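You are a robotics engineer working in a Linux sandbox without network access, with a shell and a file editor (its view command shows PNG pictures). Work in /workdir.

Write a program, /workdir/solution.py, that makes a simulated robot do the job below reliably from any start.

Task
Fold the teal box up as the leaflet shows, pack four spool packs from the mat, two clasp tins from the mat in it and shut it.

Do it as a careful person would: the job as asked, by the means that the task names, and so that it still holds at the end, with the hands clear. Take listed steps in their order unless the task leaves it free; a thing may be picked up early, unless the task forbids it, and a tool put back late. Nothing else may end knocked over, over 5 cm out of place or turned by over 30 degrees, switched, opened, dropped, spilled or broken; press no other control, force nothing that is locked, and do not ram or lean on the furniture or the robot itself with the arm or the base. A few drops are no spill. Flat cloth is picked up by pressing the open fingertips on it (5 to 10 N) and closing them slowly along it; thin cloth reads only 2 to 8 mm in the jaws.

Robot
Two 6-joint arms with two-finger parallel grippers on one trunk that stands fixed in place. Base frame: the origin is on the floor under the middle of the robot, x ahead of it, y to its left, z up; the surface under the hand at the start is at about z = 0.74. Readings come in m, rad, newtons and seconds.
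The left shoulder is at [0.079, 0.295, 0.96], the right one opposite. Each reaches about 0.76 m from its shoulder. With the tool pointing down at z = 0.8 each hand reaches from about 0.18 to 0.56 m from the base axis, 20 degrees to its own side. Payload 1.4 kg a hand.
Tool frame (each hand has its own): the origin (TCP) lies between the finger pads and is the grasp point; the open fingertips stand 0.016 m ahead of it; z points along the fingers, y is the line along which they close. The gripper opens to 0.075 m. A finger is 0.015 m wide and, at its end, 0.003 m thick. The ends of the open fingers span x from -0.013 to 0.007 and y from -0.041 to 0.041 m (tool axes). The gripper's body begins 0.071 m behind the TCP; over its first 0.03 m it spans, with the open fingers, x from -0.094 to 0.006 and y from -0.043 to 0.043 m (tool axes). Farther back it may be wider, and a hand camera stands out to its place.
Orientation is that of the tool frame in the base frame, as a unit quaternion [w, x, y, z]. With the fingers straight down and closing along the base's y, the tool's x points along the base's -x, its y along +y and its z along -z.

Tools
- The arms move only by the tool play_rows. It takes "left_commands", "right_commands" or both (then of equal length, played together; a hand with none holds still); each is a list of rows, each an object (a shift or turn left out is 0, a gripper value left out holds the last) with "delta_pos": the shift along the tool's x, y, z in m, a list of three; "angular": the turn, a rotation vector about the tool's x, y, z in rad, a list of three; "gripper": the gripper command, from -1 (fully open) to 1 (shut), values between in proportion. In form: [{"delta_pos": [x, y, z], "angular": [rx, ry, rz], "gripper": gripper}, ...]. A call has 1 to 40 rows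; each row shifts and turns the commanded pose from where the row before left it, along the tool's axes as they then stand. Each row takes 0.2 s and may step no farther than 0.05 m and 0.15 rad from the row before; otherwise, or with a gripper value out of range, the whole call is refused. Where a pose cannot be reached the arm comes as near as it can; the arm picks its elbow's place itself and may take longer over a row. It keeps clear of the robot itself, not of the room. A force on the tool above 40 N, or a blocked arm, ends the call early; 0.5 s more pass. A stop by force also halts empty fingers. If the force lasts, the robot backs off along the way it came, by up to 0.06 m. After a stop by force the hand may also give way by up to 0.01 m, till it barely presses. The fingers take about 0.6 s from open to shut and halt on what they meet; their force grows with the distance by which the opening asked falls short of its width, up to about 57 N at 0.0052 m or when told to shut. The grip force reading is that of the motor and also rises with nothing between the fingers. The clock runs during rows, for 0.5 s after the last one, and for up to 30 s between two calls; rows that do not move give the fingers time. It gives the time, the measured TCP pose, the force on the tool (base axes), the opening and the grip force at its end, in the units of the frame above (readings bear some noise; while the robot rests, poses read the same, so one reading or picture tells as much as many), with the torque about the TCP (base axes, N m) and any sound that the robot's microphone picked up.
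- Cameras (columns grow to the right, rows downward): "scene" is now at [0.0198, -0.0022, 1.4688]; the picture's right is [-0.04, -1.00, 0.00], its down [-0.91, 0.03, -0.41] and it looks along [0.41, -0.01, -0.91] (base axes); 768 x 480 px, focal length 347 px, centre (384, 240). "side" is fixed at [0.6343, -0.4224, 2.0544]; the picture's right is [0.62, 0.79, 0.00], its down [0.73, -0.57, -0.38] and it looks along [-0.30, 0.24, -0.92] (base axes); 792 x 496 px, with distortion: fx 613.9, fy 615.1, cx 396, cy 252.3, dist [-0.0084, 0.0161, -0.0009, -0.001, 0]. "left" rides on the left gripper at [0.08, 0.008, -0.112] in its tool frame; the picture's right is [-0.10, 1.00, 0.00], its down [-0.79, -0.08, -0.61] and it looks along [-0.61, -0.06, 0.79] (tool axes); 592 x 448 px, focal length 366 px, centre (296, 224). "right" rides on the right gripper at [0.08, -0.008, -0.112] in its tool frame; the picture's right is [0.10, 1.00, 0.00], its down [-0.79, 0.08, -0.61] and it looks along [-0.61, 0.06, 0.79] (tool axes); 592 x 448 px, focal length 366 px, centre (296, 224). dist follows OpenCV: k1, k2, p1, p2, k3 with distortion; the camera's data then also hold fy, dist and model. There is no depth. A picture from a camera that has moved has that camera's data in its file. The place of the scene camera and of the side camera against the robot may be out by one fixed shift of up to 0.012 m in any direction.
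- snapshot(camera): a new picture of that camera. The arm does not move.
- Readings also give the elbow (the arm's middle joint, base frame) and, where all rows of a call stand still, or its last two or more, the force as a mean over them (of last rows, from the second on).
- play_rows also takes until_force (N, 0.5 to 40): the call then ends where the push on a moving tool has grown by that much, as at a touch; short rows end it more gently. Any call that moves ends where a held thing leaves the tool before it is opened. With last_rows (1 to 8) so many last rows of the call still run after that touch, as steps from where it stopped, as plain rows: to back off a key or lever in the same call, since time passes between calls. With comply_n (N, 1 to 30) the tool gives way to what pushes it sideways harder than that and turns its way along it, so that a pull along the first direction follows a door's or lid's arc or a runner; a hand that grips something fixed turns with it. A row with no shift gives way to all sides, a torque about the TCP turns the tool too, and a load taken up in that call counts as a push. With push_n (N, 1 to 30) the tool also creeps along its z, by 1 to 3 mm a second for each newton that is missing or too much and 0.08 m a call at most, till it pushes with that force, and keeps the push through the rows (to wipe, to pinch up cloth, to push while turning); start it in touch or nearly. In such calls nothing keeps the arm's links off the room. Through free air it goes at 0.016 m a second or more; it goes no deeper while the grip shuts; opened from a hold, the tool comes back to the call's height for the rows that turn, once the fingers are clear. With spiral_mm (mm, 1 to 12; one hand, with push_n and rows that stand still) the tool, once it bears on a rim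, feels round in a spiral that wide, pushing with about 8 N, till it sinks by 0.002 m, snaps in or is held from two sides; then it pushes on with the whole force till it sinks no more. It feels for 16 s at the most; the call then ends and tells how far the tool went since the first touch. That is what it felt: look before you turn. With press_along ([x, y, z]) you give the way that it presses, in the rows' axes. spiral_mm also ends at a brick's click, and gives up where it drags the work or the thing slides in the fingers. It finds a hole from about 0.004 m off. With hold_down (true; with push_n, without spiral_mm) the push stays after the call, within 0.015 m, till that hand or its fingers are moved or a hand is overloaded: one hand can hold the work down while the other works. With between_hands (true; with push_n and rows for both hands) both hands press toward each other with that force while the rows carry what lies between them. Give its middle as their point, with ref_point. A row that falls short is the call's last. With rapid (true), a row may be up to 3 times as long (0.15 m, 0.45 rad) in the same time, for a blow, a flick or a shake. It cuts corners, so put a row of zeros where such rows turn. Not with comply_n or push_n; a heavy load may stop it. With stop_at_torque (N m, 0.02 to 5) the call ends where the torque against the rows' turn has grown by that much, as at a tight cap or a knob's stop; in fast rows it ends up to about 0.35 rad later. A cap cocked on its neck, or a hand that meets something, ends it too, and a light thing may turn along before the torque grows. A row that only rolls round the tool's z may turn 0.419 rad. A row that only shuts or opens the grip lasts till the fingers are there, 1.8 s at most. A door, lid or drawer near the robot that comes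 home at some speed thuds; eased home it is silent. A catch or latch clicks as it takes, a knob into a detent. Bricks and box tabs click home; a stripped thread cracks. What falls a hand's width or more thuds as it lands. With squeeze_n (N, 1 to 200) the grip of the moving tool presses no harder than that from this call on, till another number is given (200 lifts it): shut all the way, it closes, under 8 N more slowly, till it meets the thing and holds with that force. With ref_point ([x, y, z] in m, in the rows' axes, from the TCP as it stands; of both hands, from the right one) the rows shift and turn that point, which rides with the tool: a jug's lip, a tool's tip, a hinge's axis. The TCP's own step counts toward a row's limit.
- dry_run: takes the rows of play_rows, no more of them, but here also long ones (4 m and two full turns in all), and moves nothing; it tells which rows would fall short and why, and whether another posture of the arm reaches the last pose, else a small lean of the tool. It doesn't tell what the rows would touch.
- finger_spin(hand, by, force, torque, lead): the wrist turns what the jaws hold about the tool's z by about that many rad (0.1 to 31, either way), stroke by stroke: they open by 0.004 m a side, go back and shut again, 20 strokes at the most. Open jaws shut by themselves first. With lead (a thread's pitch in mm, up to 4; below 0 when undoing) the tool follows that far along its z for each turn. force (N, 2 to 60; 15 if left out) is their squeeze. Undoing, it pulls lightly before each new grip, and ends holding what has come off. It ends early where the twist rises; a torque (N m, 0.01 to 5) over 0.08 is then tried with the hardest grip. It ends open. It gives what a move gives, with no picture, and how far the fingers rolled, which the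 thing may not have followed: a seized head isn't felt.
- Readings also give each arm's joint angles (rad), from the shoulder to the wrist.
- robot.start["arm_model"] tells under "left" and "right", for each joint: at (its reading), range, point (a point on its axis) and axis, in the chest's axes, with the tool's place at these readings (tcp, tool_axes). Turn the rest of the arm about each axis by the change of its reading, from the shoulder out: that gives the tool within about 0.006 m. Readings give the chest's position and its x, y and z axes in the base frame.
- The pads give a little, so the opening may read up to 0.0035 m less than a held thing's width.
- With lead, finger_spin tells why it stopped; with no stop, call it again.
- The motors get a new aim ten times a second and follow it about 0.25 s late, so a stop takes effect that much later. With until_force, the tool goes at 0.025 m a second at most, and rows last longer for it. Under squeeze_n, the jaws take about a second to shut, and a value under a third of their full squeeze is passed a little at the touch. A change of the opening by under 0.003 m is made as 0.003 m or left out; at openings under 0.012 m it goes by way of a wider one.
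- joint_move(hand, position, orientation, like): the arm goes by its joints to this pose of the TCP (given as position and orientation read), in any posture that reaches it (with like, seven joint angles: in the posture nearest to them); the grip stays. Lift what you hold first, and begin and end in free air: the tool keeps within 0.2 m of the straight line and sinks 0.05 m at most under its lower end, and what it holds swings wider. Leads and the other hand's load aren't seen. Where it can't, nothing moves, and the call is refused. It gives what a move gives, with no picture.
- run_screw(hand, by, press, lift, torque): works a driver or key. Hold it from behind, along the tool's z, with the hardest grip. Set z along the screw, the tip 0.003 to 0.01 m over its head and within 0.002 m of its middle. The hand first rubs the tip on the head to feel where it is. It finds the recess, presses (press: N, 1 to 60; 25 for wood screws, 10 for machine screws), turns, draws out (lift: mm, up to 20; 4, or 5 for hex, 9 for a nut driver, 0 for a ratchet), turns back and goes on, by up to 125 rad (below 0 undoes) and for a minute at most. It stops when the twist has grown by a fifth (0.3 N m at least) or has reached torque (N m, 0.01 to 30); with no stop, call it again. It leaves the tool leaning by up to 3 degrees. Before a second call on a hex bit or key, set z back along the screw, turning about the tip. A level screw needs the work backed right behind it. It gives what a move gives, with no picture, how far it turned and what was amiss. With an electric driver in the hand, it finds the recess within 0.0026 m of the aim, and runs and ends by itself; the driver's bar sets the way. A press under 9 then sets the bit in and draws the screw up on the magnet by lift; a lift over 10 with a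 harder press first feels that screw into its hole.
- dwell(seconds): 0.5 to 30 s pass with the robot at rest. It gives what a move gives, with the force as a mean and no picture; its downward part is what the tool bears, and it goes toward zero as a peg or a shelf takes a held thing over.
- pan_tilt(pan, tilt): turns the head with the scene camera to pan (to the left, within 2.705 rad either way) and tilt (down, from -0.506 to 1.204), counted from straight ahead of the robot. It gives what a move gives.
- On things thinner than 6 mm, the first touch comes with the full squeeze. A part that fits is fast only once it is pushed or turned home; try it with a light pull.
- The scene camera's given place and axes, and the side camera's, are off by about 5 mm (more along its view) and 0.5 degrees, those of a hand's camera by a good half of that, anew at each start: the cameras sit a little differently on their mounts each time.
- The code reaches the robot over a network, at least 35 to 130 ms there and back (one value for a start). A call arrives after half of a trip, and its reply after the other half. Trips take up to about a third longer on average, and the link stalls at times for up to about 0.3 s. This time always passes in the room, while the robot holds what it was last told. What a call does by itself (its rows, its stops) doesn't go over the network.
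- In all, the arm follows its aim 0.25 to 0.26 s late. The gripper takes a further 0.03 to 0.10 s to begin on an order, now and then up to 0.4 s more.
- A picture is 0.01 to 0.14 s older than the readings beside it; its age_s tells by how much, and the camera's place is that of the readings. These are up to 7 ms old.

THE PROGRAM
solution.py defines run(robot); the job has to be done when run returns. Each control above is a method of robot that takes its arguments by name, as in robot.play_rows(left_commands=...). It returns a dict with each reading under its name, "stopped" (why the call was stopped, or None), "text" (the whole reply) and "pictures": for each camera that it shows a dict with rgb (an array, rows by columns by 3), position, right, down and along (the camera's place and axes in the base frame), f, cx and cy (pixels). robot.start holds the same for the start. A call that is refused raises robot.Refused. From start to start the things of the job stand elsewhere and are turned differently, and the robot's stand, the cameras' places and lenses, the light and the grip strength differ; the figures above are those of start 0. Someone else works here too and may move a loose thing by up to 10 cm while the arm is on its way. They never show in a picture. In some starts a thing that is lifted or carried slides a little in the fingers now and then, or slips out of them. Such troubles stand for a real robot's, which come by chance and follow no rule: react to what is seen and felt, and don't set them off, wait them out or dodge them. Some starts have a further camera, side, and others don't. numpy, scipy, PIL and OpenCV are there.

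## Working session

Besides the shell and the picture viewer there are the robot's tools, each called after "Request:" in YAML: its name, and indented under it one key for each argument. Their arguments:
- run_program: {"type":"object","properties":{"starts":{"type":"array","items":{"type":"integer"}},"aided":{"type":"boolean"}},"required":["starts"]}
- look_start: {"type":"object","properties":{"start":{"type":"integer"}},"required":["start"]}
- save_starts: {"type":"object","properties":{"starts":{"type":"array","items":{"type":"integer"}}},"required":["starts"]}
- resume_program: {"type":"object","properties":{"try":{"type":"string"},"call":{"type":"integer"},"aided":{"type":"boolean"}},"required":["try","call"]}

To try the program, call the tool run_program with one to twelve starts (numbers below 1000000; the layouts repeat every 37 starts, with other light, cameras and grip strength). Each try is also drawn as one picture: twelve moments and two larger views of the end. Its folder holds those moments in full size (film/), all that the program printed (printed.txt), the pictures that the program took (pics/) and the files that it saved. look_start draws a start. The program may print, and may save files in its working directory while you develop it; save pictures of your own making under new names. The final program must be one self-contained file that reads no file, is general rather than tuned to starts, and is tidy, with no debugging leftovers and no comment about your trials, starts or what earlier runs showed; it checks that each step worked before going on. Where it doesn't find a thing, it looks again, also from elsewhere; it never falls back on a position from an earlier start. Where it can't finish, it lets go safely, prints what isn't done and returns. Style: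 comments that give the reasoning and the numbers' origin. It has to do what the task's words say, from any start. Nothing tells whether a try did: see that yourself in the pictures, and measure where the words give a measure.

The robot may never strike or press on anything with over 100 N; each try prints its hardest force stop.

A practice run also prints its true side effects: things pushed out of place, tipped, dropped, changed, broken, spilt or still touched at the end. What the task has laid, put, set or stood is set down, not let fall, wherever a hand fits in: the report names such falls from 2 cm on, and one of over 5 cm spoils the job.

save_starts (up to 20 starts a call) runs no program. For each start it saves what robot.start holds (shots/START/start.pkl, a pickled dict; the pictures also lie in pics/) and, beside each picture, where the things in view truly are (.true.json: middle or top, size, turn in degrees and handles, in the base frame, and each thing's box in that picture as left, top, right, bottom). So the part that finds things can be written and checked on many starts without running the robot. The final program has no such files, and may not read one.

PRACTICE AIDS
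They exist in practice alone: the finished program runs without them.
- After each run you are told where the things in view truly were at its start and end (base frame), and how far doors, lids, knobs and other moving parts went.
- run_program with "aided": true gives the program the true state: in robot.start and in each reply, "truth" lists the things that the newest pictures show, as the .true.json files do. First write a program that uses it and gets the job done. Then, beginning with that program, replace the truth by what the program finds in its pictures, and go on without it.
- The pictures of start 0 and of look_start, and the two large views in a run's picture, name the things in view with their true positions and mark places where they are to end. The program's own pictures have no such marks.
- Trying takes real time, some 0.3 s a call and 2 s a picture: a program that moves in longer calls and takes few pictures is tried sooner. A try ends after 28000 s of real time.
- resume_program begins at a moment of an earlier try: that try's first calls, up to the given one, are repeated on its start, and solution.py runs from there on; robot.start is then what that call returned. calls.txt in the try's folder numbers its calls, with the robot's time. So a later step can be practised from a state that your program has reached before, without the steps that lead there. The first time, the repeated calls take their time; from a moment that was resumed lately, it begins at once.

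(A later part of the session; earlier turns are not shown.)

```bash
cd /workdir; cat src/p4_items.py src/p5_bench.py
```

```text
# ---------------------------------------------------------------------- items

MAT = 0.005  # its thickness


def pinkness(rgb):
    """About 0.4 on the spools' thread, 0.1 at most on all else."""
    r, g, b = np.moveaxis(rgb.astype(np.float32), -1, 0)
    return (r - g) / (r + g + b + 30)


def lightness(rgb):
    """A logarithm, so that contrasts are the same in sun and shade."""
    return np.log(rgb.astype(np.float32).mean(axis=-1) + 20)


def spool_marks(along):
    """Points on the upper side of a pack's two spools (0.029 across, side by side along x)."""
    return [(middle + 0.0135 * np.sin(a), y, 0.0145 + 0.0135 * np.cos(a))
            for middle in (-0.0145, 0.0145) for a in (-0.9, -0.3, 0.3, 0.9) for y in along]


def border_marks(x, y, z):
    """Points along a rectangle of these half sides."""
    return [(a * x, b * y, z) for s in (-1, 1) for k in (-0.7, 0, 0.7) for a, b in ((s, k), (k, s))]


# A thing is told by a feature that is high at some marks on it and low at others: a pack by the
# thread that shows on both sides of its 0.019 band, a tin by the 0.028 x 0.016 label on its grey
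# lid. It is gripped across its width, along x. least is half of the contrast that it usually has.
Kind = namedtuple('Kind', 'name width height feature high low least')
PACK = Kind('spool pack', 0.058, 0.029, pinkness, spool_marks((-0.0125, 0.0125)),
            spool_marks((-0.006, 0.006)) + [(x, y, 0.022) for x in (-0.035, 0.035) for y in (-0.0125, 0.0125)] * 2, 0.045)
TIN = Kind('clasp tin', 0.043, 0.023, lightness, border_marks(0.0115, 0.0058, 0.023),
           border_marks(0.0172, 0.0112, 0.023), 0.25)
Item = namedtuple('Item', 'kind x y yaw foot')


def match(view, kind, xs, ys, yaws, foot):
    """Contrast between a kind's high and low marks, for each turn and place."""
    distance = np.linalg.norm(view.place - (xs.mean(), ys.mean(), TABLE))
    image = cv2.GaussianBlur(kind.feature(view.rgb), (0, 0), 0.001 * view.f / distance)
    scores = []
    for yaw in yaws:
        high, low = (np.array([view.from_above(image, xs + x, ys + y, foot + z)
                               for x, y, z in np.array(marks) @ turn(UP, yaw).T]) for marks in (kind.high, kind.low))
        scores.append(high.mean(axis=0) - low.mean(axis=0) - low.std(axis=0) - 0.25 * high.std(axis=0))
    return np.array(scores)


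def pinpoint(view, item, within):
    """The item's best fit near where it was thought to be, and its contrast there."""
    for reach, turns in ((within, 18), (within / 4, 6)):
        steps = np.linspace(-1, 1, 13)
        xs, ys, yaws = item.x + steps * reach, item.y + steps * reach, item.yaw + steps[::2] * turns
        scores = match(view, item.kind, xs, ys, yaws, item.foot)
        k, i, j = np.unravel_index(scores.argmax(), scores.shape)
        item = item._replace(x=xs[i], y=ys[j], yaw=yaws[k])
    return item, scores.max()


def find(view, kind, count, xs, ys, foot_at, taken=()):
    """Up to count things of a kind, best first, but none where one is taken already."""
    yaws = np.arange(0, 180, 15)
    scores = match(view, kind, xs, ys, yaws, MAT)
    best, found = scores.max(axis=0), []
    for other in taken:
        best[np.hypot(xs[:, None] - other.x, ys - other.y) < 0.036] = -1
    for _ in range(count + 2):
        i, j = np.unravel_index(best.argmax(), best.shape)
        found.append(pinpoint(view, Item(kind, xs[i], ys[j], yaws[scores[:, i, j].argmax()], foot_at(xs[i], ys[j])), 0.008))
        best[np.hypot(xs[:, None] - xs[i], ys - ys[j]) < 0.036] = -1
    return [item for item, score in sorted(found, key=lambda fit: -fit[1])[:count] if score > kind.least]


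# ---------------------------------------------------------------------- bench

ORDER = {PACK.name: (PACK, 4), TIN.name: (TIN, 2)}
HEAD_PANS, HEAD_TILT = (-0.15, 0.25, -0.55), 1.08  # the first one shows the table between both shoulders
# What to expect of an arm's errors (task: 2 to 6 degrees, some mm); the shoulder always hangs a little.
USUAL_ERRORS = np.r_[0, -0.02, np.zeros(13)]
ERROR_SPREAD = np.repeat([0.06, 0.02, 0.01, 0.004], [6, 3, 3, 3])
REPEAT_SPREAD = np.repeat([0.003, 0.0009], 3)  # play and friction leave this much (rad, m) of a pose to chance


def hand_in_space(aim):
    balls = hand_balls(aim.gap)
    return aim.p + balls[:, :3] @ aim.R.T, balls[:, 3]


class Bench:
    """The table and what is on it, as the pictures have shown it, and the arms' ways over it."""

    def __init__(self, robot):
        self.robot, self.rig = robot, Rig(robot)
        self.arms = self.rig.arms
        self.eye = np.zeros(3), np.eye(3)  # the head camera's shift and turn from where it is said to be
        self.box, self.items, self.packed = None, [], []
        self.edge = self.leaflet = self.mat = self.pan = None

    # Pictures

    def picture(self, camera):
        return self.robot.snapshot(camera=camera)['pictures'][camera]

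    def turn_head(self, pan):
        self.rig.take(self.robot.pan_tilt(pan=pan, tilt=HEAD_TILT))

    def head_view(self):
        view = View(self.picture('scene'))
        view.place, view.axes = view.place + self.eye[0], view.axes @ self.eye[1]
        for side, arm in self.arms.items():
            view.hide_balls(*arm_balls(side, arm.true_angles(arm.q)))
            view.hide_balls(*hand_in_space(arm.pose()))
            view.hide_balls(np.linspace(*forward(side, arm.q)[2][1:3], 7), np.full(7, 0.045))
        return self.hide_others(view)

    def hand_view(self, arm, picture, q, shrink=1):
        view = View(picture, *arm.lens_at(q), shrink)
        p, R = arm.tips_at(q)[:2]
        outline = np.array([(-0.006, 0.006), (0.012, 0.006), (0.045, -0.075), (-0.006, -0.075)])
        for s in (-1, 1):
            view.hide_polygon(p + np.c_[np.full(4, 0.012), s * (outline[:, 0] + arm.opening / 2), outline[:, 1]] @ R.T)
        view.known[int(0.72 * len(view.known)):] = 0  # the gripper's rail
        return self.hide_others(view)

    def hide_others(self, view):
        """The leaflet's drawings are teal too, and packed items cover the card."""
        if self.leaflet is not None:
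            foot, right, left = self.leaflet
            view.hide_polygon(np.array([(foot + 0.12 * up, y, TABLE + up) for y, up in (
                (right, 0.012), (left, 0.012), (left, 0.4), (right, 0.4))]))
        for item in self.packed:
            view.hide_balls(frame_of(self.box).place([(item.x, item.y, 0.018)]), [0.03])
        return view

    # The first look

    def survey(self):
        self.rig.swing({side: [PARKED[side]] for side in SIDES})
        for self.pan in HEAD_PANS:
            self.turn_head(self.pan)
            view = self.head_view()
            self.box = search_box(view, {}, range(-180, 180, 30))
            if self.box and view.overlap(self.box)[0] > 0.8:
                break
        else:
            raise GiveUp('the flat blank is not to be seen')
        place, axes = view.place, view.axes
        view.crop_to(frame_of(self.box).place(box_points(self.box)), 8)
        fit_camera(view, self.box, (2, 2, 1, 1, 1), (0.009, 0.007))
        self.eye = view.place - place, axes.T @ view.axes
        self.find_furniture(view)
        self.find_items(view)

    def find_furniture(self, view):
        x, y = self.box['x'], self.box['y']
        # The table's edge runs along y: it is the first step in colour that most columns share.
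        xs = np.arange(x - 0.05, 0.17, -0.002)
        top = cv2.GaussianBlur(view.from_above(view.rgb, xs, y + np.arange(-0.38, 0.38, 0.002)).astype(float), (0, 0), 1)
        steps = np.median(abs(top[4:] - top[:-4]).sum(axis=2), axis=1)
        self.edge = xs[3:][np.argmax(np.r_[steps, 99] > 40)]
        # The leaflet's foot is 0.033 nearer than its lowest drawings seem to lie on the table.
        count, labels, stats, _ = cv2.connectedComponentsWithStats((view.teal > 0.5).astype(np.uint8))
        areas = stats[1:, cv2.CC_STAT_AREA]
        drawings = [view.on_level(np.argwhere(labels == k + 1)[:, ::-1])
                    for k in range(count - 1) if 40 < areas[k] < areas.max() / 4]
        lowest = sorted((d for d in drawings if d[:, 0].min() > x + 0.15), key=lambda d: d[:, 0].min())[:3]
        if lowest:
            points = np.vstack(lowest)
            self.leaflet = points[:, 0].min() - 0.033, points[:, 1].min() - 0.06, points[:, 1].max() + 0.09
        # The mat is the largest patch that is less than half as bright as the table.
        xs, ys = np.arange(self.edge + 0.015, x + 0.25, 0.002), np.arange(y - 0.5, y + 0.55, 0.002)
        top = view.from_above(view.rgb.max(axis=2), xs, ys)
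        bare = view.from_above(view.teal, xs, ys) < 0.3
        dark = (bare & (top > 0) & (top < 0.5 * np.percentile(top[bare], 60))).astype(np.uint8)
        patches = cv2.findContours(cv2.morphologyEx(dark, cv2.MORPH_OPEN, disc(2)), cv2.RETR_EXTERNAL,
                                   cv2.CHAIN_APPROX_SIMPLE)[0]
        if patches:
            (j, i), size, angle = cv2.minAreaRect(max(patches, key=cv2.contourArea))
            self.mat = Frame(xs[0] + 0.002 * i, ys[0] + 0.002 * j, 90 - angle), np.array(size) * 0.001 + 0.002

    def find_items(self, view):
        """The items that are not yet in the box."""
        far = self.leaflet[0] + 0.06 if self.leaflet else 0.8
        xs, ys = np.arange(self.edge, far, 0.004), np.arange(self.box['y'] - 0.1, 0.45, 0.004)
        frame = frame_of(self.box)
        inside = [Item(TIN, *frame.place((x, y, 0))[:2], 0, 0) for x, y in product(np.arange(-0.06, 0.07, 0.03), repeat=2)]
        self.items = []
        for kind, count in ORDER.values():
            count -= sum(item.kind is kind for item in self.packed)
            self.items += find(view, kind, count, xs, ys, self.foot_at, inside + self.items) if count else []

    # Room

    def from_mat(self, points):
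        if self.mat is None:
            return np.ones(points.shape[:-1])
        frame, half = self.mat
        return (abs((points - frame.origin) @ frame.R[:, :2]) - half).max(axis=-1)

    def foot_at(self, x, y):
        return MAT if self.from_mat(np.array([x, y, TABLE])) < 0 else 0

    def footing(self, points):
        """How far points are from leaving the bare table."""
        return np.minimum(points[..., 0] - self.edge, self.from_mat(points))

    def room(self, points, but=None):
        """Distance from the robot's body (as dry_run shows it), the leaflet and the loose items."""
        x, y, z = np.moveaxis(points, -1, 0)
        room = np.minimum(np.maximum(x - 0.16, abs(z - 0.822) - 0.023), np.maximum(x - 0.09, z - 0.85))
        if self.leaflet:
            foot, right, left = self.leaflet
            room = np.minimum(room, np.maximum(foot + 0.12 * (z - TABLE) - x, np.maximum(right - y, y - left)))
        for item in self.items:
            if item is not but:
                beside = np.sqrt((x - item.x) ** 2 + (y - item.y) ** 2) - 0.58 * item.kind.width
                room = np.minimum(room, np.maximum(beside, z - TABLE - item.foot - item.kind.height))
        return room

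    # Moving through free air

    def travel(self, side, q, gap=None, states=(), wanted=0.02):
        """Swing an arm to a posture, by way of higher ones if the straight way is not clear."""
        arm, other = self.arms[side], self.arms[SIDES[side == 'left']]
        card = cKDTree(np.vstack([frame_of(state).place(box_points(state)) for state in (self.box, *states)]))
        others = [arm_balls(other.side, posture) for posture in (other.q_sent, other.true_angles(other.q))]
        span = max(arm.gap, gap or 0)

        def clearance(posture):
            centres, radii = hand_in_space(arm.tips_at(posture)._replace(gap=span))
            room = np.minimum(self.room(centres), np.minimum(card.query(centres)[0], centres[:, 2] - TABLE))
            return min((room - radii).min(), *(apart(arm_balls(side, posture), balls) for balls in others))

        def vias(posture):
            p, R = arm.tips_at(posture)[:2]
            inward = (SHOULDER[side] - p) * (1, 1, 0)
            higher = [arm.rough(p + UP * up + inward * back, R) for up, back in ((0.05, 0), (0.1, 0.1), (0.17, 0.2))]
            tucked = np.r_[posture[0], -0.25, 0.05, 1.4, 0, posture[5]]
            return [[]] + [[via] for via in higher if joint_slack(via) > 0] + [[tucked]]

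        def length(route):
            return np.linalg.norm(np.diff([arm.q_wanted] + route, axis=0) * (3, 3, 3, 1, 1, 0.5), axis=1).sum()

        def least(route):
            return min(clearance(between) for a, b in zip([arm.q_wanted] + route, route)
                       for between in np.linspace(a, b, int(abs(b - a).max() / 0.07) + 3)[1:])

        wanted = min(wanted, clearance(arm.q_wanted) - 0.002, clearance(q) - 0.002)
        tried = []
        for route in sorted((a + b + [q] for a, b in product(vias(arm.q_wanted), vias(q))), key=length):
            tried.append((least(route), route))
            if tried[-1][0] >= wanted:
                break
        self.rig.swing({side: max(tried, key=lambda pair: pair[0])[1]}, gap)

    def park(self, states=()):
        """The hand that is nearer to its own side goes first."""
        for side in sorted(SIDES, key=lambda side: abs(self.arms[side].q[0] - PARKED[side][0])):
            if abs(self.arms[side].q_wanted - PARKED[side]).max() > 0.01:
                self.travel(side, PARKED[side], states=states, wanted=0.03)
                self.rig.sync(side)

    def back_off(self):
        """After a stroke went wrong: let go, and draw the fingers out the way they point."""
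        for side, arm in self.arms.items():
            p, R = arm.pose()[:2]
            if p[2] < TABLE + 0.2:
                arm.settle()
                arm.gap = arm.opening
                for aim in (Aim(p, R, min(WIDE, arm.opening + 0.03)), Aim(p - R[:, 2] * 0.04 + UP * 0.01, R),
                            Aim(p - R[:, 2] * 0.05 + UP * 0.06, R)):
                    try:
                        self.rig.go({side: [aim]}, squeeze_n=200)
                    except Setback:
                        continue

    # Keeping track of the box

    def look(self, expected=None):
        """Park and fit the box anew; expected: the angles that the last stroke was to leave."""
        before, self.box = self.box, {**self.box, **(expected or {})}
        moved = [name for name in expected or () if name in PANELS]
        self.park([before])
        for pan in (self.pan, *HEAD_PANS):
            if pan != self.pan:
                self.turn_head(pan)
            view = self.head_view()
            state = refit_box(view, self.box, moved)
            if view.overlap(state)[0] < 0.85:
                found = search_box(view, state, state['yaw'] + np.array([-40, -20, 0, 20, 40]))
                state = min(state, refit_box(view, found or state, HINGED), key=lambda fit: misfit_of(view, fit))
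            if pan != self.pan:
                self.turn_head(self.pan)
            if view.overlap(state)[0] > 0.7:
                self.box = state
                return self.find_items(view)
        raise GiveUp('the box is not to be seen')

    def box_shift(self):
        """How far the box is from where it was, seen past the arms."""
        view = self.head_view()
        view.crop_to(frame_of(self.box).place(box_points(self.box)), 48)
        found = fit_box(view, self.box, {'x': 0.03, 'y': 0.03, 'yaw': 10}, (8, 8, 8, 4, 4, 2, 2))
        return np.hypot(found['x'] - self.box['x'], found['y'] - self.box['y'])

    # Calibration

    def sighting_postures(self, arm, count):
        """Postures, as unlike as may be, from which the hand camera sees many corners of the blank."""
        chance, n = np.random.default_rng(0), 8000
        p = np.c_[chance.uniform(0.25, 0.6, n), self.box['y'] + chance.uniform(-0.3, 0.5, n),
                  TABLE + chance.uniform(0.075, 0.15, n)]
        R = (Rotation.from_rotvec(chance.uniform(-0.75, 0.75, (n, 3)) * (1, 1, 0))
             * Rotation.from_rotvec(chance.uniform(-np.pi, np.pi, (n, 1)) * UP)).as_matrix() @ upright(-X)
        q, balls = arm.rough(p, R), hand_balls(0)
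        centres = p[:, None] + balls[:, :3] @ R.transpose(0, 2, 1)
        # As yet the hand may be 0.03 from where it is thought to be.
        free = (np.minimum(self.room(centres) - 0.035, centres[..., 2] - TABLE - 0.065) - balls[:, 3]).min(axis=1) > 0
        corners = frame_of(self.box).place(np.vstack([np.pad(panel.outline[panel.cut], ((0, 0), (0, 1)))
                                                      for panel in PANELS.values()]))
        seen = (corners - (p + R @ (LENS_PLACE[arm.side] - UP * TIP))[:, None]) @ (R @ LENS_AXES[arm.side])
        across, down = (seen[..., k] / np.maximum(seen[..., 2], 0.001) for k in (0, 1))
        in_view = ((abs(across) < 0.75) & (down > -0.56) & (down < np.minimum(0.2, 0.8 * abs(across) - 0.2))
                   & (seen[..., 2] < 0.45)).sum(axis=1) * (free & (joint_slack(q) > 0.15))
        q, weights = q[in_view >= min(14, in_view.max() * 0.7)], np.array([2, 2, 2, 1, 1, 0.7])
        chosen = [q[np.linalg.norm(q[:, 4:], axis=1).argmin()]]
        while len(chosen) < count:
            chosen.append(q[cdist(q * weights, np.array(chosen) * weights).min(axis=1).argmax()])
        for k in range(1, count):  # on to the nearest each time
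            chosen[k:] = sorted(chosen[k:], key=lambda posture: abs(posture - chosen[k - 1]).max())
        return chosen

    def calibrate(self, arm):
        """Fit the arm's errors to where its camera is found to be, over the flat blank."""
        def sight(q, picture, cells):
            view = self.hand_view(arm, picture, q, shrink=2)
            view.crop_to(frame_of(self.box).place(box_points(self.box)), 40)
            spread = np.linalg.inv(fit_camera(view, self.box, cells)) + np.diag(REPEAT_SPREAD ** 2)
            return q, view.place, view.axes, np.linalg.cholesky(np.linalg.inv(spread)).T

        def misses(errors):
            return np.array([weight @ np.r_[rotvec(lens[1].T @ axes), place - lens[0]]
                             for q, place, axes, weight in sightings for lens in [arm.lens_at(q, errors)]])

        def residuals(errors):
            miss = misses(errors)
            damping = (1 + np.square(miss).sum(axis=1, keepdims=True) / 20) ** 0.35  # a bad fit counts less
            return np.r_[(miss / damping).ravel(), (errors - USUAL_ERRORS) / ERROR_SPREAD]

        def update():
            arm.errors = least_squares(residuals, arm.errors, x_scale=ERROR_SPREAD, max_nfev=15).x

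        shots, sightings = [], []
        for q in self.sighting_postures(arm, 16):
            self.travel(arm.side, q, gap=0, wanted=0.045)
            shots.append((arm.links(), self.picture(arm.side)))
            sightings.append(sight(*shots[-1], (8, 8, 8, 8, 4, 4, 2)))
            update()
        sightings = [sight(*shot, (4, 2, 2, 1, 1)) for shot in shots]
        update()
        self.park()
        return np.median(np.linalg.norm(misses(arm.errors), axis=1)) < 8
```

```bash
cd /workdir; cat src/p6_plan.py
```

```text
# ------------------------------------------------------------------- planning

# A step is a stroke for one or two hands, written in the box's frame. ways lists for each hand how
# it may stand to the work, casts which arms may take the parts, leaves the state it is to leave.
Step = namedtuple('Step', 'name stroke ways casts leaves')
# cost: how much less a way is liked; flip: which way along a hinge the camera points.
Way = namedtuple('Way', 'cost flip lean spot', defaults=(1, 0, None))
Choice = namedtuple('Choice', 'score margin pose cast ways')
EITHER_HAND, EITHER_WAY_ROUND = [('right',), ('left',)], [('right', 'left'), ('left', 'right')]
# The hand's outermost balls: fingertips, the corners of its body, camera and wrist.
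HULL = np.array([(0, 0, -0.004, 0.004), (-0.045, 0, -0.046, 0.008), (0.08, 0, -0.13, 0.024), (-0.044, 0, -0.18, 0.045)]
                + [(x, y, -0.1, 0.018) for x in (-0.078, -0.01) for y in (-0.04, 0.04)])


class Understudy:
    """Stands in for a hand while a stroke is planned: it notes each aim and always gets there."""

    def __init__(self, way, cast, script):
        self.way, self.cast, self.script, self.aim = way, cast, script, None

    def come(self, aim):
        self.go([aim])

    def go(self, aims, partner=None, **_):
        if partner:
            self.cast[self is self.cast[0]].go([partner])
        for aim in aims:
            self.aim = aim._replace(gap=self.aim.gap) if aim.gap is None else aim
            self.script.append([hand.aim for hand in self.cast])

    def pose(self):
        return self.aim

    def relax(self):
        pass

    def clicks(self):
        return 2


class Hand:
    """A hand at work on the box; its aims and poses are in the box's frame."""

    def __init__(self, bench, side, way, cast, wary):
        self.bench, self.arm, self.way, self.cast, self.wary = bench, bench.arms[side], way, cast, wary
        self.frame, self.aim = frame_of(bench.box), None

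    def come(self, aim):
        self.bench.travel(self.arm.side, self.arm.solve(self.frame.outward(aim)), aim.gap)
        self.bench.rig.sync(self.arm.side)
        first, self.aim = not any(hand.aim for hand in self.cast), aim
        if first and self.wary and self.bench.box_shift() > 0.012:
            raise Setback('the box seems to have been moved')

    def go(self, aims, partner=None, **options):
        """partner: an aim for the other hand, reached at the same time."""
        moves = {self: aims, self.cast[self is self.cast[0]]: [partner]} if partner else {self: aims}
        self.bench.rig.go({hand.arm.side: [self.frame.outward(aim) for aim in own] for hand, own in moves.items()},
                          **options)
        for hand, own in moves.items():
            hand.aim = own[-1]

    def pose(self):
        return self.frame.inward(self.arm.pose())

    def relax(self):
        """End a squeeze: the next opening counts from where the jaws are."""
        self.arm.gap = self.arm.opening

    def clicks(self):
        return self.bench.rig.heard.count('click')


def rehearse(step, ways):
    """The stroke as a list of moments, each with the aim of every hand (None while it is parked)."""
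    cast, script = [], []
    cast += [Understudy(way, cast, script) for way in ways]
    step.stroke(*cast)
    return script


def key_moments(script):
    def differ(a, b):
        if a is None or b is None:
            return a is not b
        return np.linalg.norm(a.p - b.p) > 0.012 or abs(a.R - b.R).max() > 0.1 or abs(a.push - b.push).max() > 4

    keys = [0]
    for k, moment in enumerate(script):
        if any(map(differ, moment, script[keys[-1]])):
            keys.append(k)
    return keys


def placed(points, poses):
    """Points of the box's frame in the base frame, for an array of box poses (x, y, yaw)."""
    turns = Rotation.from_rotvec(np.radians(poses[:, 2:]) * UP).as_matrix()
    return np.c_[poses[:, :2], np.full(len(poses), TABLE)][:, None] + points @ turns.transpose(0, 2, 1), turns


# A margin of 1 is ample: 0.12 rad to the joints' limits, 0.015 m of room, 0.02 m to the table's edge.

def hand_margins(bench, arm, aims, poses):
    aims = list({id(aim): aim for aim in aims if aim}.values())
    p, turns = placed(np.array([aim.p for aim in aims]), poses)
    margins = joint_slack(arm.rough(p, turns[:, None] @ np.array([aim.R for aim in aims]))).min(axis=1) / 0.12
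    within = margins > 0
    if within.any():
        balls = placed(np.vstack([aim.p + HULL[:, :3] @ aim.R.T for aim in aims]), poses[within])[0]
        room = (bench.room(balls) - np.tile(HULL[:, 3], len(aims))).min(axis=1)
        margins[within] = np.minimum(margins[within], room / 0.015)
        # Fingertips that touch down or press need the table under them.
        feet = [tip for aim in aims for s in (-0.5, 0.5) for tip in [aim.p + aim.R[:, 1] * aim.gap * s]
                if tip[2] < 0.005 or aim.push[2] < -2.5]
        if feet:
            footing = bench.footing(placed(np.array(feet), poses[within])[0]).min(axis=1)
            margins[within] = np.minimum(margins[within], footing / 0.02)
    return margins


def box_margins(bench, poses):
    """The box has to lie on the table, clear of the mat, the items and the leaflet."""
    points = box_points(bench.box)
    corners = cv2.convexHull(points[:, :2].astype(np.float32))[:, 0]
    rim = surface_grid(corners, 0.03)
    rim = placed(rim[[cv2.pointPolygonTest(corners, p[:2].tolist(), True) < 0.002 for p in rim]], poses)[0]
    weight = placed(points.mean(axis=0)[None], poses)[0][:, 0]
    return np.minimum(np.minimum(bench.room(rim), bench.from_mat(rim)).min(axis=1) / 0.015,
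                      (weight[:, 0] - bench.edge - 0.015) / 0.02)


def arms_margin(one, other):
    """Of two arms' balls at the same moments; the robot keeps their commanded poses apart."""
    return min([apart(a, b) for own, others in zip(one, other) if own and others for a, b in zip(own, others)],
               default=1) / 0.02


def worth(margin):
    return np.minimum(margin, 1) + 0.15 * np.clip(margin - 1, 0, 1)


def best_choice(bench, step, poses, costs, limits):
    """The best pose of the box with cast and ways; costs and limits (of the margin) go with the poses."""
    usual = [ways[0] for ways in step.ways]
    keys = key_moments(rehearse(step, usual))
    parts = [[[script[k][role] for k in keys] for way in ways
              for script in [rehearse(step, usual[:role] + [way] + usual[role + 1:])]]
             for role, ways in enumerate(step.ways)]
    margins, bounds = [[] for _ in step.casts], []
    for c, cast in enumerate(step.casts):
        bound = np.full(len(poses), np.inf)
        for role, side in enumerate(cast):
            margins[c].append(np.full((len(parts[role]), len(poses)), -9.))
            useful = bound > 0
            for w, aims in enumerate(parts[role] if useful.any() else []):
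                margins[c][role][w, useful] = np.minimum(hand_margins(bench, bench.arms[side], aims, poses[useful]),
                                                         limits[useful])
            dislike = np.array([[way.cost] for way in step.ways[role]])
            bound = np.minimum(bound, (worth(margins[c][role]) - dislike).max(axis=0))
        bounds.append(bound - costs)

    def balls(side, aims, frame):
        arm, found = bench.arms[side], {None: None}
        for aim in aims:
            if aim and id(aim) not in found:
                p, R, _, push = frame.outward(aim)
                q = arm.rough(p, R)
                found[id(aim)] = arm_balls(side, q + arm.windup(q, push)), arm_balls(side, q + arm.errors[:6])
        return [found[aim and id(aim)] for aim in aims]

    best = Choice(-np.inf, -9, None, None, None)
    for flat in np.argsort(-np.ravel(bounds))[:60]:
        c, n = divmod(flat, len(poses))
        if bounds[c][n] <= max(best.score + 0.02, -costs[n]):
            continue
        cast, frame = step.casts[c], Frame(*poses[n])
        ranked = [sorted(((worth(m) - way.cost, m, w) for w, (way, m) in enumerate(zip(ways, own[:, n])) if m > 0),
                         reverse=True)[:count] for ways, own, count in zip(step.ways, margins[c], (3, 24))]
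        bodies = [{w: balls(side, part[w], frame) for *_, w in own} for side, part, own in zip(cast, parts, ranked)
                  if len(cast) > 1]
        for picks in product(*ranked):
            chosen = [w for *_, w in picks]
            margin = min(m for _, m, _ in picks)
            ways = [own[w] for own, w in zip(step.ways, chosen)]
            cost = costs[n] + sum(way.cost for way in ways)
            if bodies and worth(margin) - cost > best.score:
                margin = min(margin, arms_margin(*(own[w] for own, w in zip(bodies, chosen))))
            if margin > 0 and worth(margin) - cost > best.score:
                best = Choice(worth(margin) - cost, margin, poses[n], cast, ways)
    return best


def pose_of(state):
    return np.array([state['x'], state['y'], state['yaw']])


def plan(bench, step, may_move):
    """Gives the step to do now and how: this one, or one that slides the box to a better place for it."""
    here = pose_of(bench.box)
    staying = best_choice(bench, step, here[None], np.zeros(1), np.full(1, 9.))
    if staying.score > 0.55 or not may_move:
        return step, staying
    mover = slide(bench.box, here)
    turns = np.arange(-75, 76, 7.5) if mover.name == 'carry' else [0]
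    poses = np.array(list(product(np.arange(bench.edge + 0.02, 0.6, 0.015), np.arange(-0.42, 0.03, 0.02), turns)))
    poses = np.vstack([here, poses + (0, 0, here[2])])
    room = box_margins(bench, poses)
    # The way there has to be clear, and one grip has to reach both its ends.
    passing = np.min([box_margins(bench, here + (poses - here) * k) for k in (0.3, 0.6)], axis=0)
    grips = np.array([hand_margins(bench, bench.arms[side], [aim for aim, in rehearse(mover, [way])], poses)
                      for side in SIDES for way in mover.ways[0]])
    direct = (np.minimum(grips, grips[:, :1]).max(axis=0) > 0.25) & (passing > min(room[0], 0.2) - 0.1)
    far = np.linalg.norm((poses - here) * (1, 1, 0.003), axis=1)
    fit = room > 0.3
    moving = best_choice(bench, step, poses[fit], (0.3 + far + 0.3 * ~direct)[fit], room[fit] + 0.3)
    if moving.score <= staying.score or not (fit & direct).any():
        return step, staying
    stages = poses[fit & direct]
    mover = slide(bench.box, stages[np.linalg.norm((stages - moving.pose) * (1, 1, 0.003), axis=1).argmin()])
    return mover, best_choice(bench, mover, here[None], np.zeros(1), np.full(1, 9.))
```

```bash
cd /workdir; cat src/p7_fold.py
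```

```text
# -------------------------------------------------------------------- strokes

PAD = 0.003  # the fingertips stand this much farther apart than the opening reads
OPEN = WIDE + PAD
AXLE = np.array([0, BOARD / 2])
SINK = -0.004  # aiming this far into what is touched covers the error of the hand's height
GENTLY = 0.004  # m a row at touch-down; faster, the knock reads near the 40 N stop
# A crease yields at about 0.2 N m, a fresh one at half as much again. Held for 5 s, it then
# rests at 0.59 of the angle it was bent to: a right angle takes 152 degrees.
HOLD = 25  # rows


class Crease:
    """A hinge line on the table and how a hand stands to it, with its jaws closing across the line.

    Points and forces in the plane across it are (outward, up). A tilt lifts the outer finger.
    """

    def __init__(self, place, outward, length, way):
        self.origin, self.outward, self.length = np.r_[place, 0], np.r_[outward, 0], length
        self.axis, self.flip = cross(self.outward, UP), way.flip
        self.R = upright(self.axis * way.flip, way.lean)

    def space(self, vector):
        return self.outward * vector[0] + UP * vector[1]

    def jaws(self, inner, outer, on_inner=(0, 0), on_outer=(0, 0), shut=None):
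        """Both fingertips and the force that each is to give; shut: a span to ask for instead of theirs."""
        across, a, b = np.subtract(outer, inner), self.space(on_inner), self.space(on_outer)
        gap = max(0, (np.hypot(*across) if shut is None else shut) - PAD)
        return Aim(self.origin + self.space(inner + across / 2), turn(self.axis, bearing(across)) @ self.R, gap,
                   wrench(a + b, cross(self.space(across / 2), b - a)))

    def finger(self, outer, tilt, force=(0, 0), span=PAD):
        """Only the outer fingertip works."""
        return self.jaws(outer - span * ray(tilt), outer, on_outer=force)

    def pinch(self, depth, tilt, span, height=SINK, press=0, pull=0, share=1, shut=None):
        """The inner fingertip presses on the card, depth inside the hinge."""
        inner, force = np.array([-depth, BOARD + height + 0.002 * max(0, ray(tilt)[1])]), np.array([-pull, -press])
        return self.jaws(inner, inner + span * ray(tilt), force * (1 + share) / 2, force * (1 - share) / 2, shut)

    def astride(self, tilt, radius, span=PAD, press=0):
        """The panel lies between the fingers and along them, their tips at a radius from the hinge."""
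        along, half = ray(90 + tilt), ray(tilt) * span / 2
        middle, force = AXLE + radius * along, -press * (along + (0, 1)) / 4
        return self.jaws(middle - half, middle + half, force, force)

    def tips(self, hand):
        """Where the inner and the outer fingertip are."""
        p, R, gap, _ = hand.pose()
        half = -self.flip * R[:, 1] * (gap + PAD) / 2
        return [np.array([(tip - self.origin) @ self.outward, tip[2]]) for tip in (p - half, p + half)]

    def measure(self, hand):
        """Depth, tilt and span, as pinch takes them."""
        inner, outer = self.tips(hand)
        return -inner[0], bearing(outer - inner), np.hypot(*(outer - inner))


def land(hand, crease, depth, span, press, over=0):
    """Set the inner fingertip on the card and the outer one on the table; gives depth and tilt."""
    tilt = -np.degrees(BOARD / span)
    hand.come(crease.pinch(depth, tilt, span, 0.035 + over))
    hand.go([crease.pinch(depth, tilt, span, 0.008)], speed=0.01)
    depth -= crease.measure(hand)[0] - depth  # friction leaves the tips some mm off; now that can be read
    hand.go([crease.pinch(depth, tilt, span), crease.pinch(depth, tilt, span, press=press, share=0.3)], speed=GENTLY)
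    return crease.measure(hand)[0], tilt


def let_go(hand, crease, press):
    depth, tilt, span = crease.measure(hand)
    depth = max(depth, 0)
    hand.relax()
    hand.go([crease.pinch(depth, tilt * 0.8, min(OPEN, span + 0.025), press=press / 3),
             crease.pinch(depth + 0.004, tilt / 2, OPEN, 0.004), crease.pinch(depth + 0.008, 0, OPEN, 0.012),
             crease.pinch(depth + 0.008, 0, OPEN, 0.06)], closing=0.012, turning=0.14, squeeze_n=200)


def prise(hand, crease, span, press, squeeze, pull, shut_by, top):
    """Lift a flat panel by friction on its cut edge, while the inner fingertip keeps the card down."""
    depth, tilt = land(hand, crease, span - crease.length - 0.0065, span, press)
    shut = depth + crease.length - shut_by
    hand.go([crease.pinch(depth, tilt, span, press=press, pull=pull, share=0.3, shut=shut)] * 3,
            closing=0.005, squeeze_n=squeeze)
    depth, _, span = crease.measure(hand)
    hand.go([crease.pinch(depth, t, span, press=press, pull=pull, shut=shut) for t in np.arange(tilt + 1, top, 1.3)],
            closing=1, squeeze_n=squeeze)


def crack(hand, crease):
    """Take a fresh crease over its peak; the long pinch bears more before the edge slips."""
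    prise(hand, crease, min(OPEN, crease.length + 0.03), press=19, squeeze=14, pull=4, shut_by=0.012, top=15)
    let_go(hand, crease, 19)


def lift(hand, crease, angle, top=42):
    """With the inner fingertip in the crease itself, the panel turns with the hand like a gripped bar."""
    rise = crease.length * ray(angle)
    _, tilt = land(hand, crease, 0.008, crease.length + 0.016, 6, rise[1])
    span = rise[0] - 0.002
    grip = {'press': 14, 'pull': 3, 'shut': span - 0.002}
    hand.go([crease.pinch(0, tilt, span + 0.003, press=6, pull=1, share=0.6)]
            + [crease.pinch(-0.002, tilt, span, **grip)] * 3, closing=0.0045, squeeze_n=12)
    depth, _, span = crease.measure(hand)
    aims = [crease.pinch(depth, t, span, **grip) for t in np.linspace(tilt, top, 16)[1:]]
    hand.go(aims + aims[-1:] * 8, closing=1, squeeze_n=12)
    let_go(hand, crease, 14)


def overbend(hand, crease, radius, top):
    """Holding the upright panel by its faces, lay it over inward and come back."""
    aims = [crease.astride(t, radius, press=5) for t in np.linspace(0, top, 14)]
    hand.go(aims + aims[-1:] * HOLD, turning=0.11)
    hand.go([crease.astride(top / 2, radius, press=2), crease.astride(0, radius + 0.002),
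             crease.astride(0, radius + 0.004, 0.043), crease.astride(0, crease.length + 0.025, 0.043)],
            speed=0.02, turning=0.12, closing=0.012)


def erect(hand, crease, angle, top):
    """Shut the jaws round a slanting panel while rising: its edge rides up the outer finger."""
    out, up = crease.length * ray(angle)
    overlap, span = min(0.026, up - 0.001), out + 0.02
    height = up - 0.001 - overlap
    hand.come(crease.pinch(0.008, -2, span, 0.03 + up))
    hand.go([crease.pinch(0.008, -2, span, height + 0.008)], speed=0.01)
    depth = 0.016 - crease.measure(hand)[0]
    hand.go([crease.pinch(depth, -2, span, height - 0.001, press=0 if height > 0 else 3)], speed=0.003)
    aims = []
    for now in np.r_[np.arange(span - 0.004, 0.004, -0.0035), PAD]:
        edge = crease.length * ray(max(angle, bearing((now - PAD, overlap))))
        outer = min(edge[0] + BOARD / 2, (out + now) / 2 + 0.002)
        aims.append(crease.pinch(now - outer, -2, now, edge[1] - overlap - 0.007, press=4, share=0))
    hand.go(aims, closing=1, squeeze_n=200)
    overbend(hand, crease, crease.length - overlap - 0.003, top)


def take_upright(hand, crease, radius, squeeze=200):
    hand.come(crease.astride(0, crease.length + 0.025, 0.048))
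    hand.go([crease.astride(0, radius, 0.048), crease.astride(0, radius)], closing=0.012, squeeze_n=squeeze)


def outer_panel(name, state, tries):
    """The next step for a side wall, a wing or the flap."""
    angle, panel = state.get(name, 0), PANELS[name]
    line = panel.hinge[:2], panel.outward[:2], {'wall': WALL, 'wing': WING, 'flap': FLAP}[name.split()[-1]]
    # The flap only has to lead into the box; it gets its last bend as the lid shuts.
    top = 22 if name == 'flap' else 61 + (2 * tries if angle > 60 else 0)

    def stroke(hand):
        crease = Crease(*line, hand.way)
        if angle < 4 and tries % 2 == 0:
            crack(hand, crease)
        elif angle < 17:  # any flatter, and the jaws of erect jam on the edge
            lift(hand, crease, max(angle, 5))
        elif angle < 60:
            erect(hand, crease, angle, top)
        else:
            take_upright(hand, crease, crease.length / 2)
            overbend(hand, crease, crease.length / 2, top)

    ways = [Way(lean / 300, flip, lean) for flip in (1, -1) for lean in (0, 15, 30)]
    return Step(name, stroke, [ways], EITHER_HAND, {name: angle + 12 if angle < 17 else 0.59 * (90 + top)})


def pin_ways(spots, state):
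    """Shut fingers that press on one of these spots, from any side that the box leaves free."""
    card, ways = cKDTree(box_points(state)), []
    for spot, heading, lean in product(spots, range(0, 360, 60), (12, 30)):
        aim = Aim(np.array(spot), upright(np.r_[ray(heading), 0], lean), 0)
        centres, radii = hand_in_space(aim)
        if (card.query(centres)[0] - radii)[centres[:, 2] > spot[2] + 0.015].min() > 0.006:
            ways.append(Way(lean / 600, spot=aim))
    return ways


def pin(hand, aim, press):
    hand.come(raised(aim, 0.08))
    hand.go([raised(aim, 0.008)], speed=0.012)
    hand.go([raised(aim, SINK), raised(aim, SINK)._replace(push=wrench(-UP * press))], speed=GENTLY)


def unpin(hand):
    aim = hand.aim._replace(push=NO_PUSH)
    hand.go([aim, raised(aim, 0.08)], speed=0.02)


def fold_ear(name, state, tries):
    """Grip the ear by its faces and roll the wrist, while the other hand keeps the blank from turning."""
    end, which, _ = name.split()
    s, t = ENDS[end], 1 if which == 'front' else -1
    corner, wall, angle = np.array([s * SIDE_HINGE, t * EAR_HINGE, BOARD / 2]), state[end + ' wall'], state.get(name, 0)
    top = 153 + (4 * tries if angle > 60 else 0)

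    def stroke(hand, helper):
        flip, lean = hand.way.flip, hand.way.lean

        def on_ear(wall, angle, gap=0, height=0, torque=0):
            tilt = turn(Y * -s, wall)
            up, inward = tilt @ X * s, tilt @ UP
            along = Y * t * ray(angle)[0] + inward * ray(angle)[1]
            # The fingers widen toward the tool's -x; that side has to stay clear of the wall.
            p = corner + up * (0.029 + height) + along * (0.05 if flip > 0 else 0.043)
            R = np.array([along * flip, cross(-up, along * flip), -up]).T @ turn(Y, -lean)
            return Aim(p, R, gap, wrench((0, 0, 0), cross(Y * t, inward) * torque))

        hand.come(on_ear(wall, angle, 0.04, 0.045))
        pin(helper, helper.way.spot, 11)
        hand.go([on_ear(wall, angle, 0.04)] + [on_ear(wall, angle)] * 2, closing=0.012, squeeze_n=200)
        aims = [on_ear(87, a, torque=0.25) for a in np.arange(top, angle, -6)[::-1]]
        hand.go(aims + aims[-1:] * HOLD, turning=0.12)
        hand.go([on_ear(87, a) for a in np.linspace(top, 90, 8)] + [on_ear(87, 90, 0.025), on_ear(87, 90, 0.025, 0.045)],
                turning=0.14, closing=0.012)
        unpin(helper)

    grips = [Way(0.02 * (flip < 0) + lean / 400, flip, lean) for flip in (1, -1) for lean in (0, 10, 20)]
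    spots = [(x, y, BOARD) for x in (-0.055, 0.055) for y in (0.175, 0.12, -0.19, -0.27)
             if np.hypot(x - corner[0], y - corner[1]) > 0.095]
    return Step(name, stroke, [grips, pin_ways(spots, state)], EITHER_WAY_ROUND, {name: 0.59 * top})


# The front is a chain of three panels. Its strokes are made from outside by a hand that leans
# far out (LOW), so that its finger gets under the card and the edge slides along it.
LOW = -50
FRONT = TOP_HINGE - FRONT_HINGE
FRONT_WAYS = [Way(0, -1, 20), Way(0.1, -1, 8), Way(0.1, -1, 30)]
RIGHT_AND_LEFT, LEFT_AND_RIGHT = [('right', 'left')], [('left', 'right')]


def crease_wall_top(state):
    """A fresh crease of the wall top would not yield later. One hand prises up the inner wall with
    its fingertip just behind that crease; the other gets under the edge and takes it further."""
    length = INNER_END - TOP_HINGE

    def stroke(hand, helper):
        own = Crease((-0.02, TOP_HINGE), (0, 1), length, hand.way)
        beside = Crease((0.052, TOP_HINGE), (0, 1), length, helper.way)

        def free(tip):
            return beside.finger(np.array(tip), LOW, span=0.025)

        def under(angle, share):
            tip = AXLE + length * ray(angle) + BOARD / 2 * ray(angle - 90) - 0.013 * ray(max(angle, 90 + LOW))
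            return beside.finger(tip, LOW, share * 4.7 * ray(angle + 90), 0.025)

        helper.come(free((0.11, 0.07)))
        prise(hand, own, OPEN, press=17, squeeze=12, pull=3, shut_by=0.01, top=17)
        helper.go([free((0.075, 0.02)), free((0.066, 0.006))])
        helper.go([free((0.052, 0.006)), under(20, 0), under(24, 0.7)], speed=0.008)
        depth, _, span = own.measure(hand)
        helper.go([under(30, 1)], partner=own.pinch(depth + 0.003, 17, span + 0.007, press=17, pull=1),
                  speed=0.008, closing=1, squeeze_n=200)
        helper.go([under(angle, 1.1) for angle in np.linspace(33, 56, 7)] + [under(56, 1.1)] * 15)
        helper.go([under(45, 0.5), under(25, 0), free((0.075, 0.012)), free((0.11, 0.09))])
        depth = own.measure(hand)[0]
        hand.go([own.pinch(depth, 0, OPEN, 0.002), own.pinch(depth, 0, OPEN, 0.07)])

    return Step('wall top', stroke, [FRONT_WAYS, [Way(0, -1, 0), Way(0.1, -1, 15)]], RIGHT_AND_LEFT,
                {'front wall': state.get('front wall', 0), 'wall top': 28, 'inner wall': 0})


BRACE_WAYS = [Way(0, -1, 24), Way(0.05, -1, 33), Way(0.1, -1, 12)]


def brace(hand):
    """One fingertip pins the base, the other keeps the near wall from being pushed open."""
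    crease = Crease((-SIDE_HINGE, -0.035), (-1, 0), WALL, hand.way)
    hand.come(crease.pinch(0.051, 0, OPEN, 0.085))
    hand.go([crease.pinch(0.051, 0, OPEN, 0.008)], speed=0.012)
    hand.go([crease.pinch(0.051, 3, OPEN), crease.pinch(0.051, 3, OPEN, press=16)], speed=GENTLY)
    depth = crease.measure(hand)[0]
    hand.go([crease.pinch(depth, 3, depth + PAD, press=16)])
    return crease


def unbrace(hand, crease):
    depth = crease.measure(hand)[0]
    clear = crease.pinch(depth, 0, OPEN, 0.004)
    back = -clear.R[:, 2] * (1, 1, 0)
    hand.go([crease.pinch(depth, 0, OPEN, -0.002), clear, clear._replace(p=clear.p + UP * 0.07 + back * 0.03),
             clear._replace(p=clear.p + UP * 0.09 + back * 0.12)], closing=0.012)


def fold_front_over(state):
    """One finger sweeps the whole front up against the ears, and the wall top on over them."""
    start, length = state.get('front wall', 0), INNER_END - TOP_HINGE
    bent = state.get('wall top', 0) + state.get('inner wall', 0)

    def tip(wall, top):
        return (AXLE + FRONT * ray(wall) + length * ray(wall + top) + 0.004 * ray(wall + top - 90)
                - 0.0137 * ray(max(wall + top, 90 + LOW)))

    def stroke(hand, helper):
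        crease = Crease((-0.02, FRONT_HINGE), (0, 1), FRONT, hand.way)
        braced = brace(helper)
        first = np.array([tip(start, bent)[0], max(0.006, tip(start, bent)[1] - 0.01)])
        hand.come(crease.finger(first + (0.06, 0.08), LOW, span=0.025))
        hand.go([crease.finger(first + shift, LOW, span=0.025) for shift in ((0.04, 0.01), (0.025, 0), (0, 0))])
        stages = [(15, bent + 18, 4), (40, bent + 20, 3.5), (65, bent + 20, 3.5), (88, bent + 20, 3.5),
                  (90, max(60, bent + 20), 5), (90, 80, 6), (90, 97, 6), (90, 108, 6.5)]
        last, trim = (start, bent), np.zeros(2)
        for *angles, force in (stage for stage in stages if stage[0] > start):
            hand.go([crease.finger(tip(wall, top), LOW, force * ray(wall + top + 90) + trim, 0.025 if wall < 30 else PAD)
                     for wall, top in np.linspace(last, angles, 4)[1:]], closing=0.01)
            # The creases' forces are only roughly known; what is missing shows as a lag of the finger.
            last, trim = angles, np.clip(trim + 120 * (tip(*angles) - crease.tips(hand)[1]), -2, 2)
        hand.go([crease.finger(tip(*last), LOW, 6.5 * ray(sum(last) + 90) + trim)] * 15)
        hand.go([crease.finger(tip(88, 70), LOW, 3 * ray(250)), crease.finger(tip(70, 60), LOW, 2 * ray(220)),
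                 crease.finger(tip(50, 52), LOW), crease.finger(tip(50, 52) + (0.04, 0.03), LOW)])
        unbrace(helper, braced)

    return Step('front wall', stroke, [FRONT_WAYS, BRACE_WAYS], LEFT_AND_RIGHT,
                {'front wall': 52, 'wall top': 56, 'inner wall': 5})


def squeeze_home(hand, crease):
    """The tabs scrape over the base into their slots: squeeze at the very bottom till both click."""
    before = hand.clicks()
    for inner, tilt, push in (((-0.03, 0.018), -10, (5, -3)), ((-0.031, 0.01), -4, (4, -3))):
        outer = inner + ray(tilt) * (BOARD / 2 - inner[0]) / ray(tilt)[0]
        hand.go([crease.jaws(inner, outer, push, (-4, 0))], speed=0.006, closing=0.007)
    out = crease.tips(hand)[1][0]
    for spans in [(0.024, 0.019, 0.015, 0.012, 0.009, PAD, PAD)] + [(0.009, 0.012, 0.015, 0.009, PAD)] * 3:
        for span in spans if hand.clicks() < before + 2 or spans[0] > 0.02 else ():
            aim = crease.jaws((out - max(span, 0.01), 0.009), (out, 0.009), shut=span)._replace(push=wrench(-UP * 3))
            hand.go([aim] * 3, squeeze_n=200)
    # Wide open, lest an inner wall that did not catch hooks on the finger.
    aim = aim._replace(gap=0.065, push=NO_PUSH)
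    hand.go([aim, raised(aim, 0.09)])


def tuck_front(state):
    """The outer finger stands the front wall up, the inner one folds the inner wall down over the ears."""
    start = min(state['front wall'], 66)

    def tip(wall):
        return AXLE + FRONT * ray(wall) + BOARD / 2 * ray(wall - 90) - 0.012 * ray(max(wall, 90 + LOW))

    def stroke(hand, helper):
        crease = Crease((0, FRONT_HINGE), (0, 1), FRONT, hand.way)
        braced = brace(helper)
        first = np.maximum(tip(start) - (0, 0.008), 0.006)
        hand.come(crease.finger(first + (0.05, 0.08), LOW, span=OPEN))
        hand.go([crease.finger(first + shift, LOW, span=OPEN) for shift in ((0.04, 0.03), (0.025, 0), (0, 0))])
        trim = np.zeros(2)
        for walls in (np.linspace(start, 70, 4), np.linspace(70, 86, 4)):
            hand.go([crease.finger(tip(wall), LOW, 4.4 * ray(wall + 90) + trim, OPEN) for wall in walls[1:]])
            trim = np.clip(trim + 150 * (tip(walls[-1]) - crease.tips(hand)[1]), -3, 3)
        lift_by = trim[1]
        # slope: of the inner wall, below level. Past 90 the front wall would lever the ears inward.
        for slope, wall, force in ((-30, 87, 0), (-15, 87, 1), (0, 88, 3), (15, 89, 6), (30, 90, 7), (45, 90, 7)):
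            ridge = AXLE + FRONT * ray(wall) - (INNER_HINGE - TOP_HINGE) * ray(min(slope, 5))
            inner = ridge - np.interp(slope, (0, 56), (0.03, 0.034)) * ray(slope) + BOARD / 2 * ray(90 + slope)
            across, normal = ray(np.interp(slope, (-25, 0, 30, 60), (LOW, -36, -24, -12))), ray(wall - 90)
            outer = inner + across * ((AXLE - inner) @ normal + BOARD / 2) / (across @ normal)
            on_inner = force * ray(slope - 90)
            # The outer finger gives what is then missing of the front crease's 0.2 N m.
            on_outer = max(0, (0.2 - inner[0] * on_inner[1] + inner[1] * on_inner[0]) / max(0.03, outer[1]))
            on_outer = -on_outer * normal * np.interp(slope, (0, 55), (1, 0.7)) + (0, lift_by)
            hand.go([crease.jaws(inner, outer, on_inner, on_outer)], closing=0.007)
            lift_by = np.clip(lift_by + 150 * (outer - crease.tips(hand)[1])[1], -6, 3)
        unbrace(helper, braced)
        squeeze_home(hand, crease)

    return Step('inner wall', stroke, [FRONT_WAYS, BRACE_WAYS], LEFT_AND_RIGHT,
                {'front wall': 90, 'wall top': 84, 'inner wall': 96})


def seat_front(state):
    """For an inner wall that is down but has not caught."""
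    def stroke(hand):
        crease = Crease((0, FRONT_HINGE), (0, 1), FRONT, hand.way)
        hand.come(crease.jaws((-0.048, 0.085), (0.015, 0.085)))
        hand.go([crease.jaws((-0.048, 0.02), (0.015, 0.018))], speed=0.01)
        squeeze_home(hand, crease)

    ways = [Way(lean / 300, flip, lean) for flip in (1, -1) for lean in (10, 20)]
    return Step('tabs', stroke, [ways], EITHER_HAND, {'front wall': 90, 'wall top': 84, 'inner wall': 96})


def lid_end(wall, lid):
    """Where the lid ends, seen from the back wall's hinge."""
    return AXLE + (-FRONT_HINGE - LID_HINGE) * ray(wall) + LID * ray(wall + lid)


def raise_back_wall(state):
    """Lift the lid by its flap while the other hand pins the base: the back wall's crease bears the most."""
    def stroke(hand, helper):
        crease = Crease((-0.02, -FRONT_HINGE), (0, -1), FLAP, hand.way)

        def holding(wall, tilt, radius=0.022, span=PAD, share=1):
            middle, half = lid_end(wall, wall / 10) + radius * ray(90 + tilt), ray(tilt) * span / 2
            return crease.jaws(middle - half, middle + half, *[share * 0.7 * ray(wall + 90)] * 2)

        start, tilt = state.get('back wall', 0), np.clip(state['flap'] - 90, -12, 10)
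        hand.come(holding(start, tilt, 0.07, 0.05, 0))
        pin(helper, helper.way.spot, 11)
        hand.go([holding(start, tilt, span=0.05, share=0), holding(start, 0, share=0)], closing=0.012, squeeze_n=200)
        aims = [holding(wall, np.interp(wall, (35, 88), (10, 38))) for wall in np.linspace(start, 88, 23)]
        hand.go(aims + aims[-1:] * 15)
        hand.go([holding(75, 45), holding(62, 30, share=0.3), holding(52, 25, share=0),
                 holding(52, 25, span=0.043, share=0), holding(52, 25, 0.075, 0.043, 0)], closing=0.012)
        unpin(helper)

    spots = [(x, y, BOARD) for x in (-0.04, 0.04) for y in (0, 0.025)]
    grips = [Way(0, 1, 22), Way(0.05, 1, 10), Way(0.05, 1, 32)]
    return Step('back wall', stroke, [grips, pin_ways(spots, state)], RIGHT_AND_LEFT,
                {'back wall': 35, 'lid': 0, 'flap': state['flap']})


def slide(state, target):
    """Take the box to a pose by an upright side wall; a flat blank is dragged, and cannot be turned."""
    here, there = frame_of(state), Frame(*target)
    walls = [s for end, s in ENDS.items() if state.get(end + ' wall', 0) > 60]

    def moved(aim, share):
        between = Frame(*(pose_of(state) + (target - pose_of(state)) * share))
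        return here.inward(between.outward(aim))

    def carry(hand):
        s, y = hand.way.spot
        crease = Crease((s * SIDE_HINGE, y), (s, 0), WALL, hand.way)
        hand.come(crease.astride(0, 0.075, 0.04))
        hand.go([crease.astride(0, 0.032, 0.04), crease.astride(0, 0.032)], closing=0.01, squeeze_n=25)
        hand.go([moved(crease.astride(0, 0.032), share) for share in np.linspace(0.2, 1, 5)], speed=0.012, turning=0.05)
        hand.go([moved(crease.astride(0, radius, 0.034), 1) for radius in (0.032, 0.08)], closing=0.01, squeeze_n=200)

    def drag(hand):
        # The fingertips hold on card a little better than card holds on the table, and need that much push.
        aim, course = raised(hand.way.spot, SINK), here.R.T @ (there.origin - here.origin)
        push = wrench(12 * (0.5 * course / max(np.linalg.norm(course), 0.001) - UP))
        pin(hand, hand.way.spot, 12)
        hand.go([moved(aim, share)._replace(push=push) for share in (0, 0.5, 1, 1)], speed=0.008)
        unpin(hand)

    leaves = dict(zip(('x', 'y', 'yaw'), target))
    if walls:
        ways = [Way(lean / 300 + abs(y), flip, lean, (s, y)) for s in walls for y in (0, -0.035, 0.035)
                for flip in (1, -1) for lean in (0, 22)]
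        return Step('carry', carry, [ways], EITHER_HAND, leaves)
    spots = [(x, -0.06, BOARD) for x in (-0.04, 0.04)]
    return Step('drag', drag, [pin_ways(spots, state)], EITHER_HAND, leaves)
```

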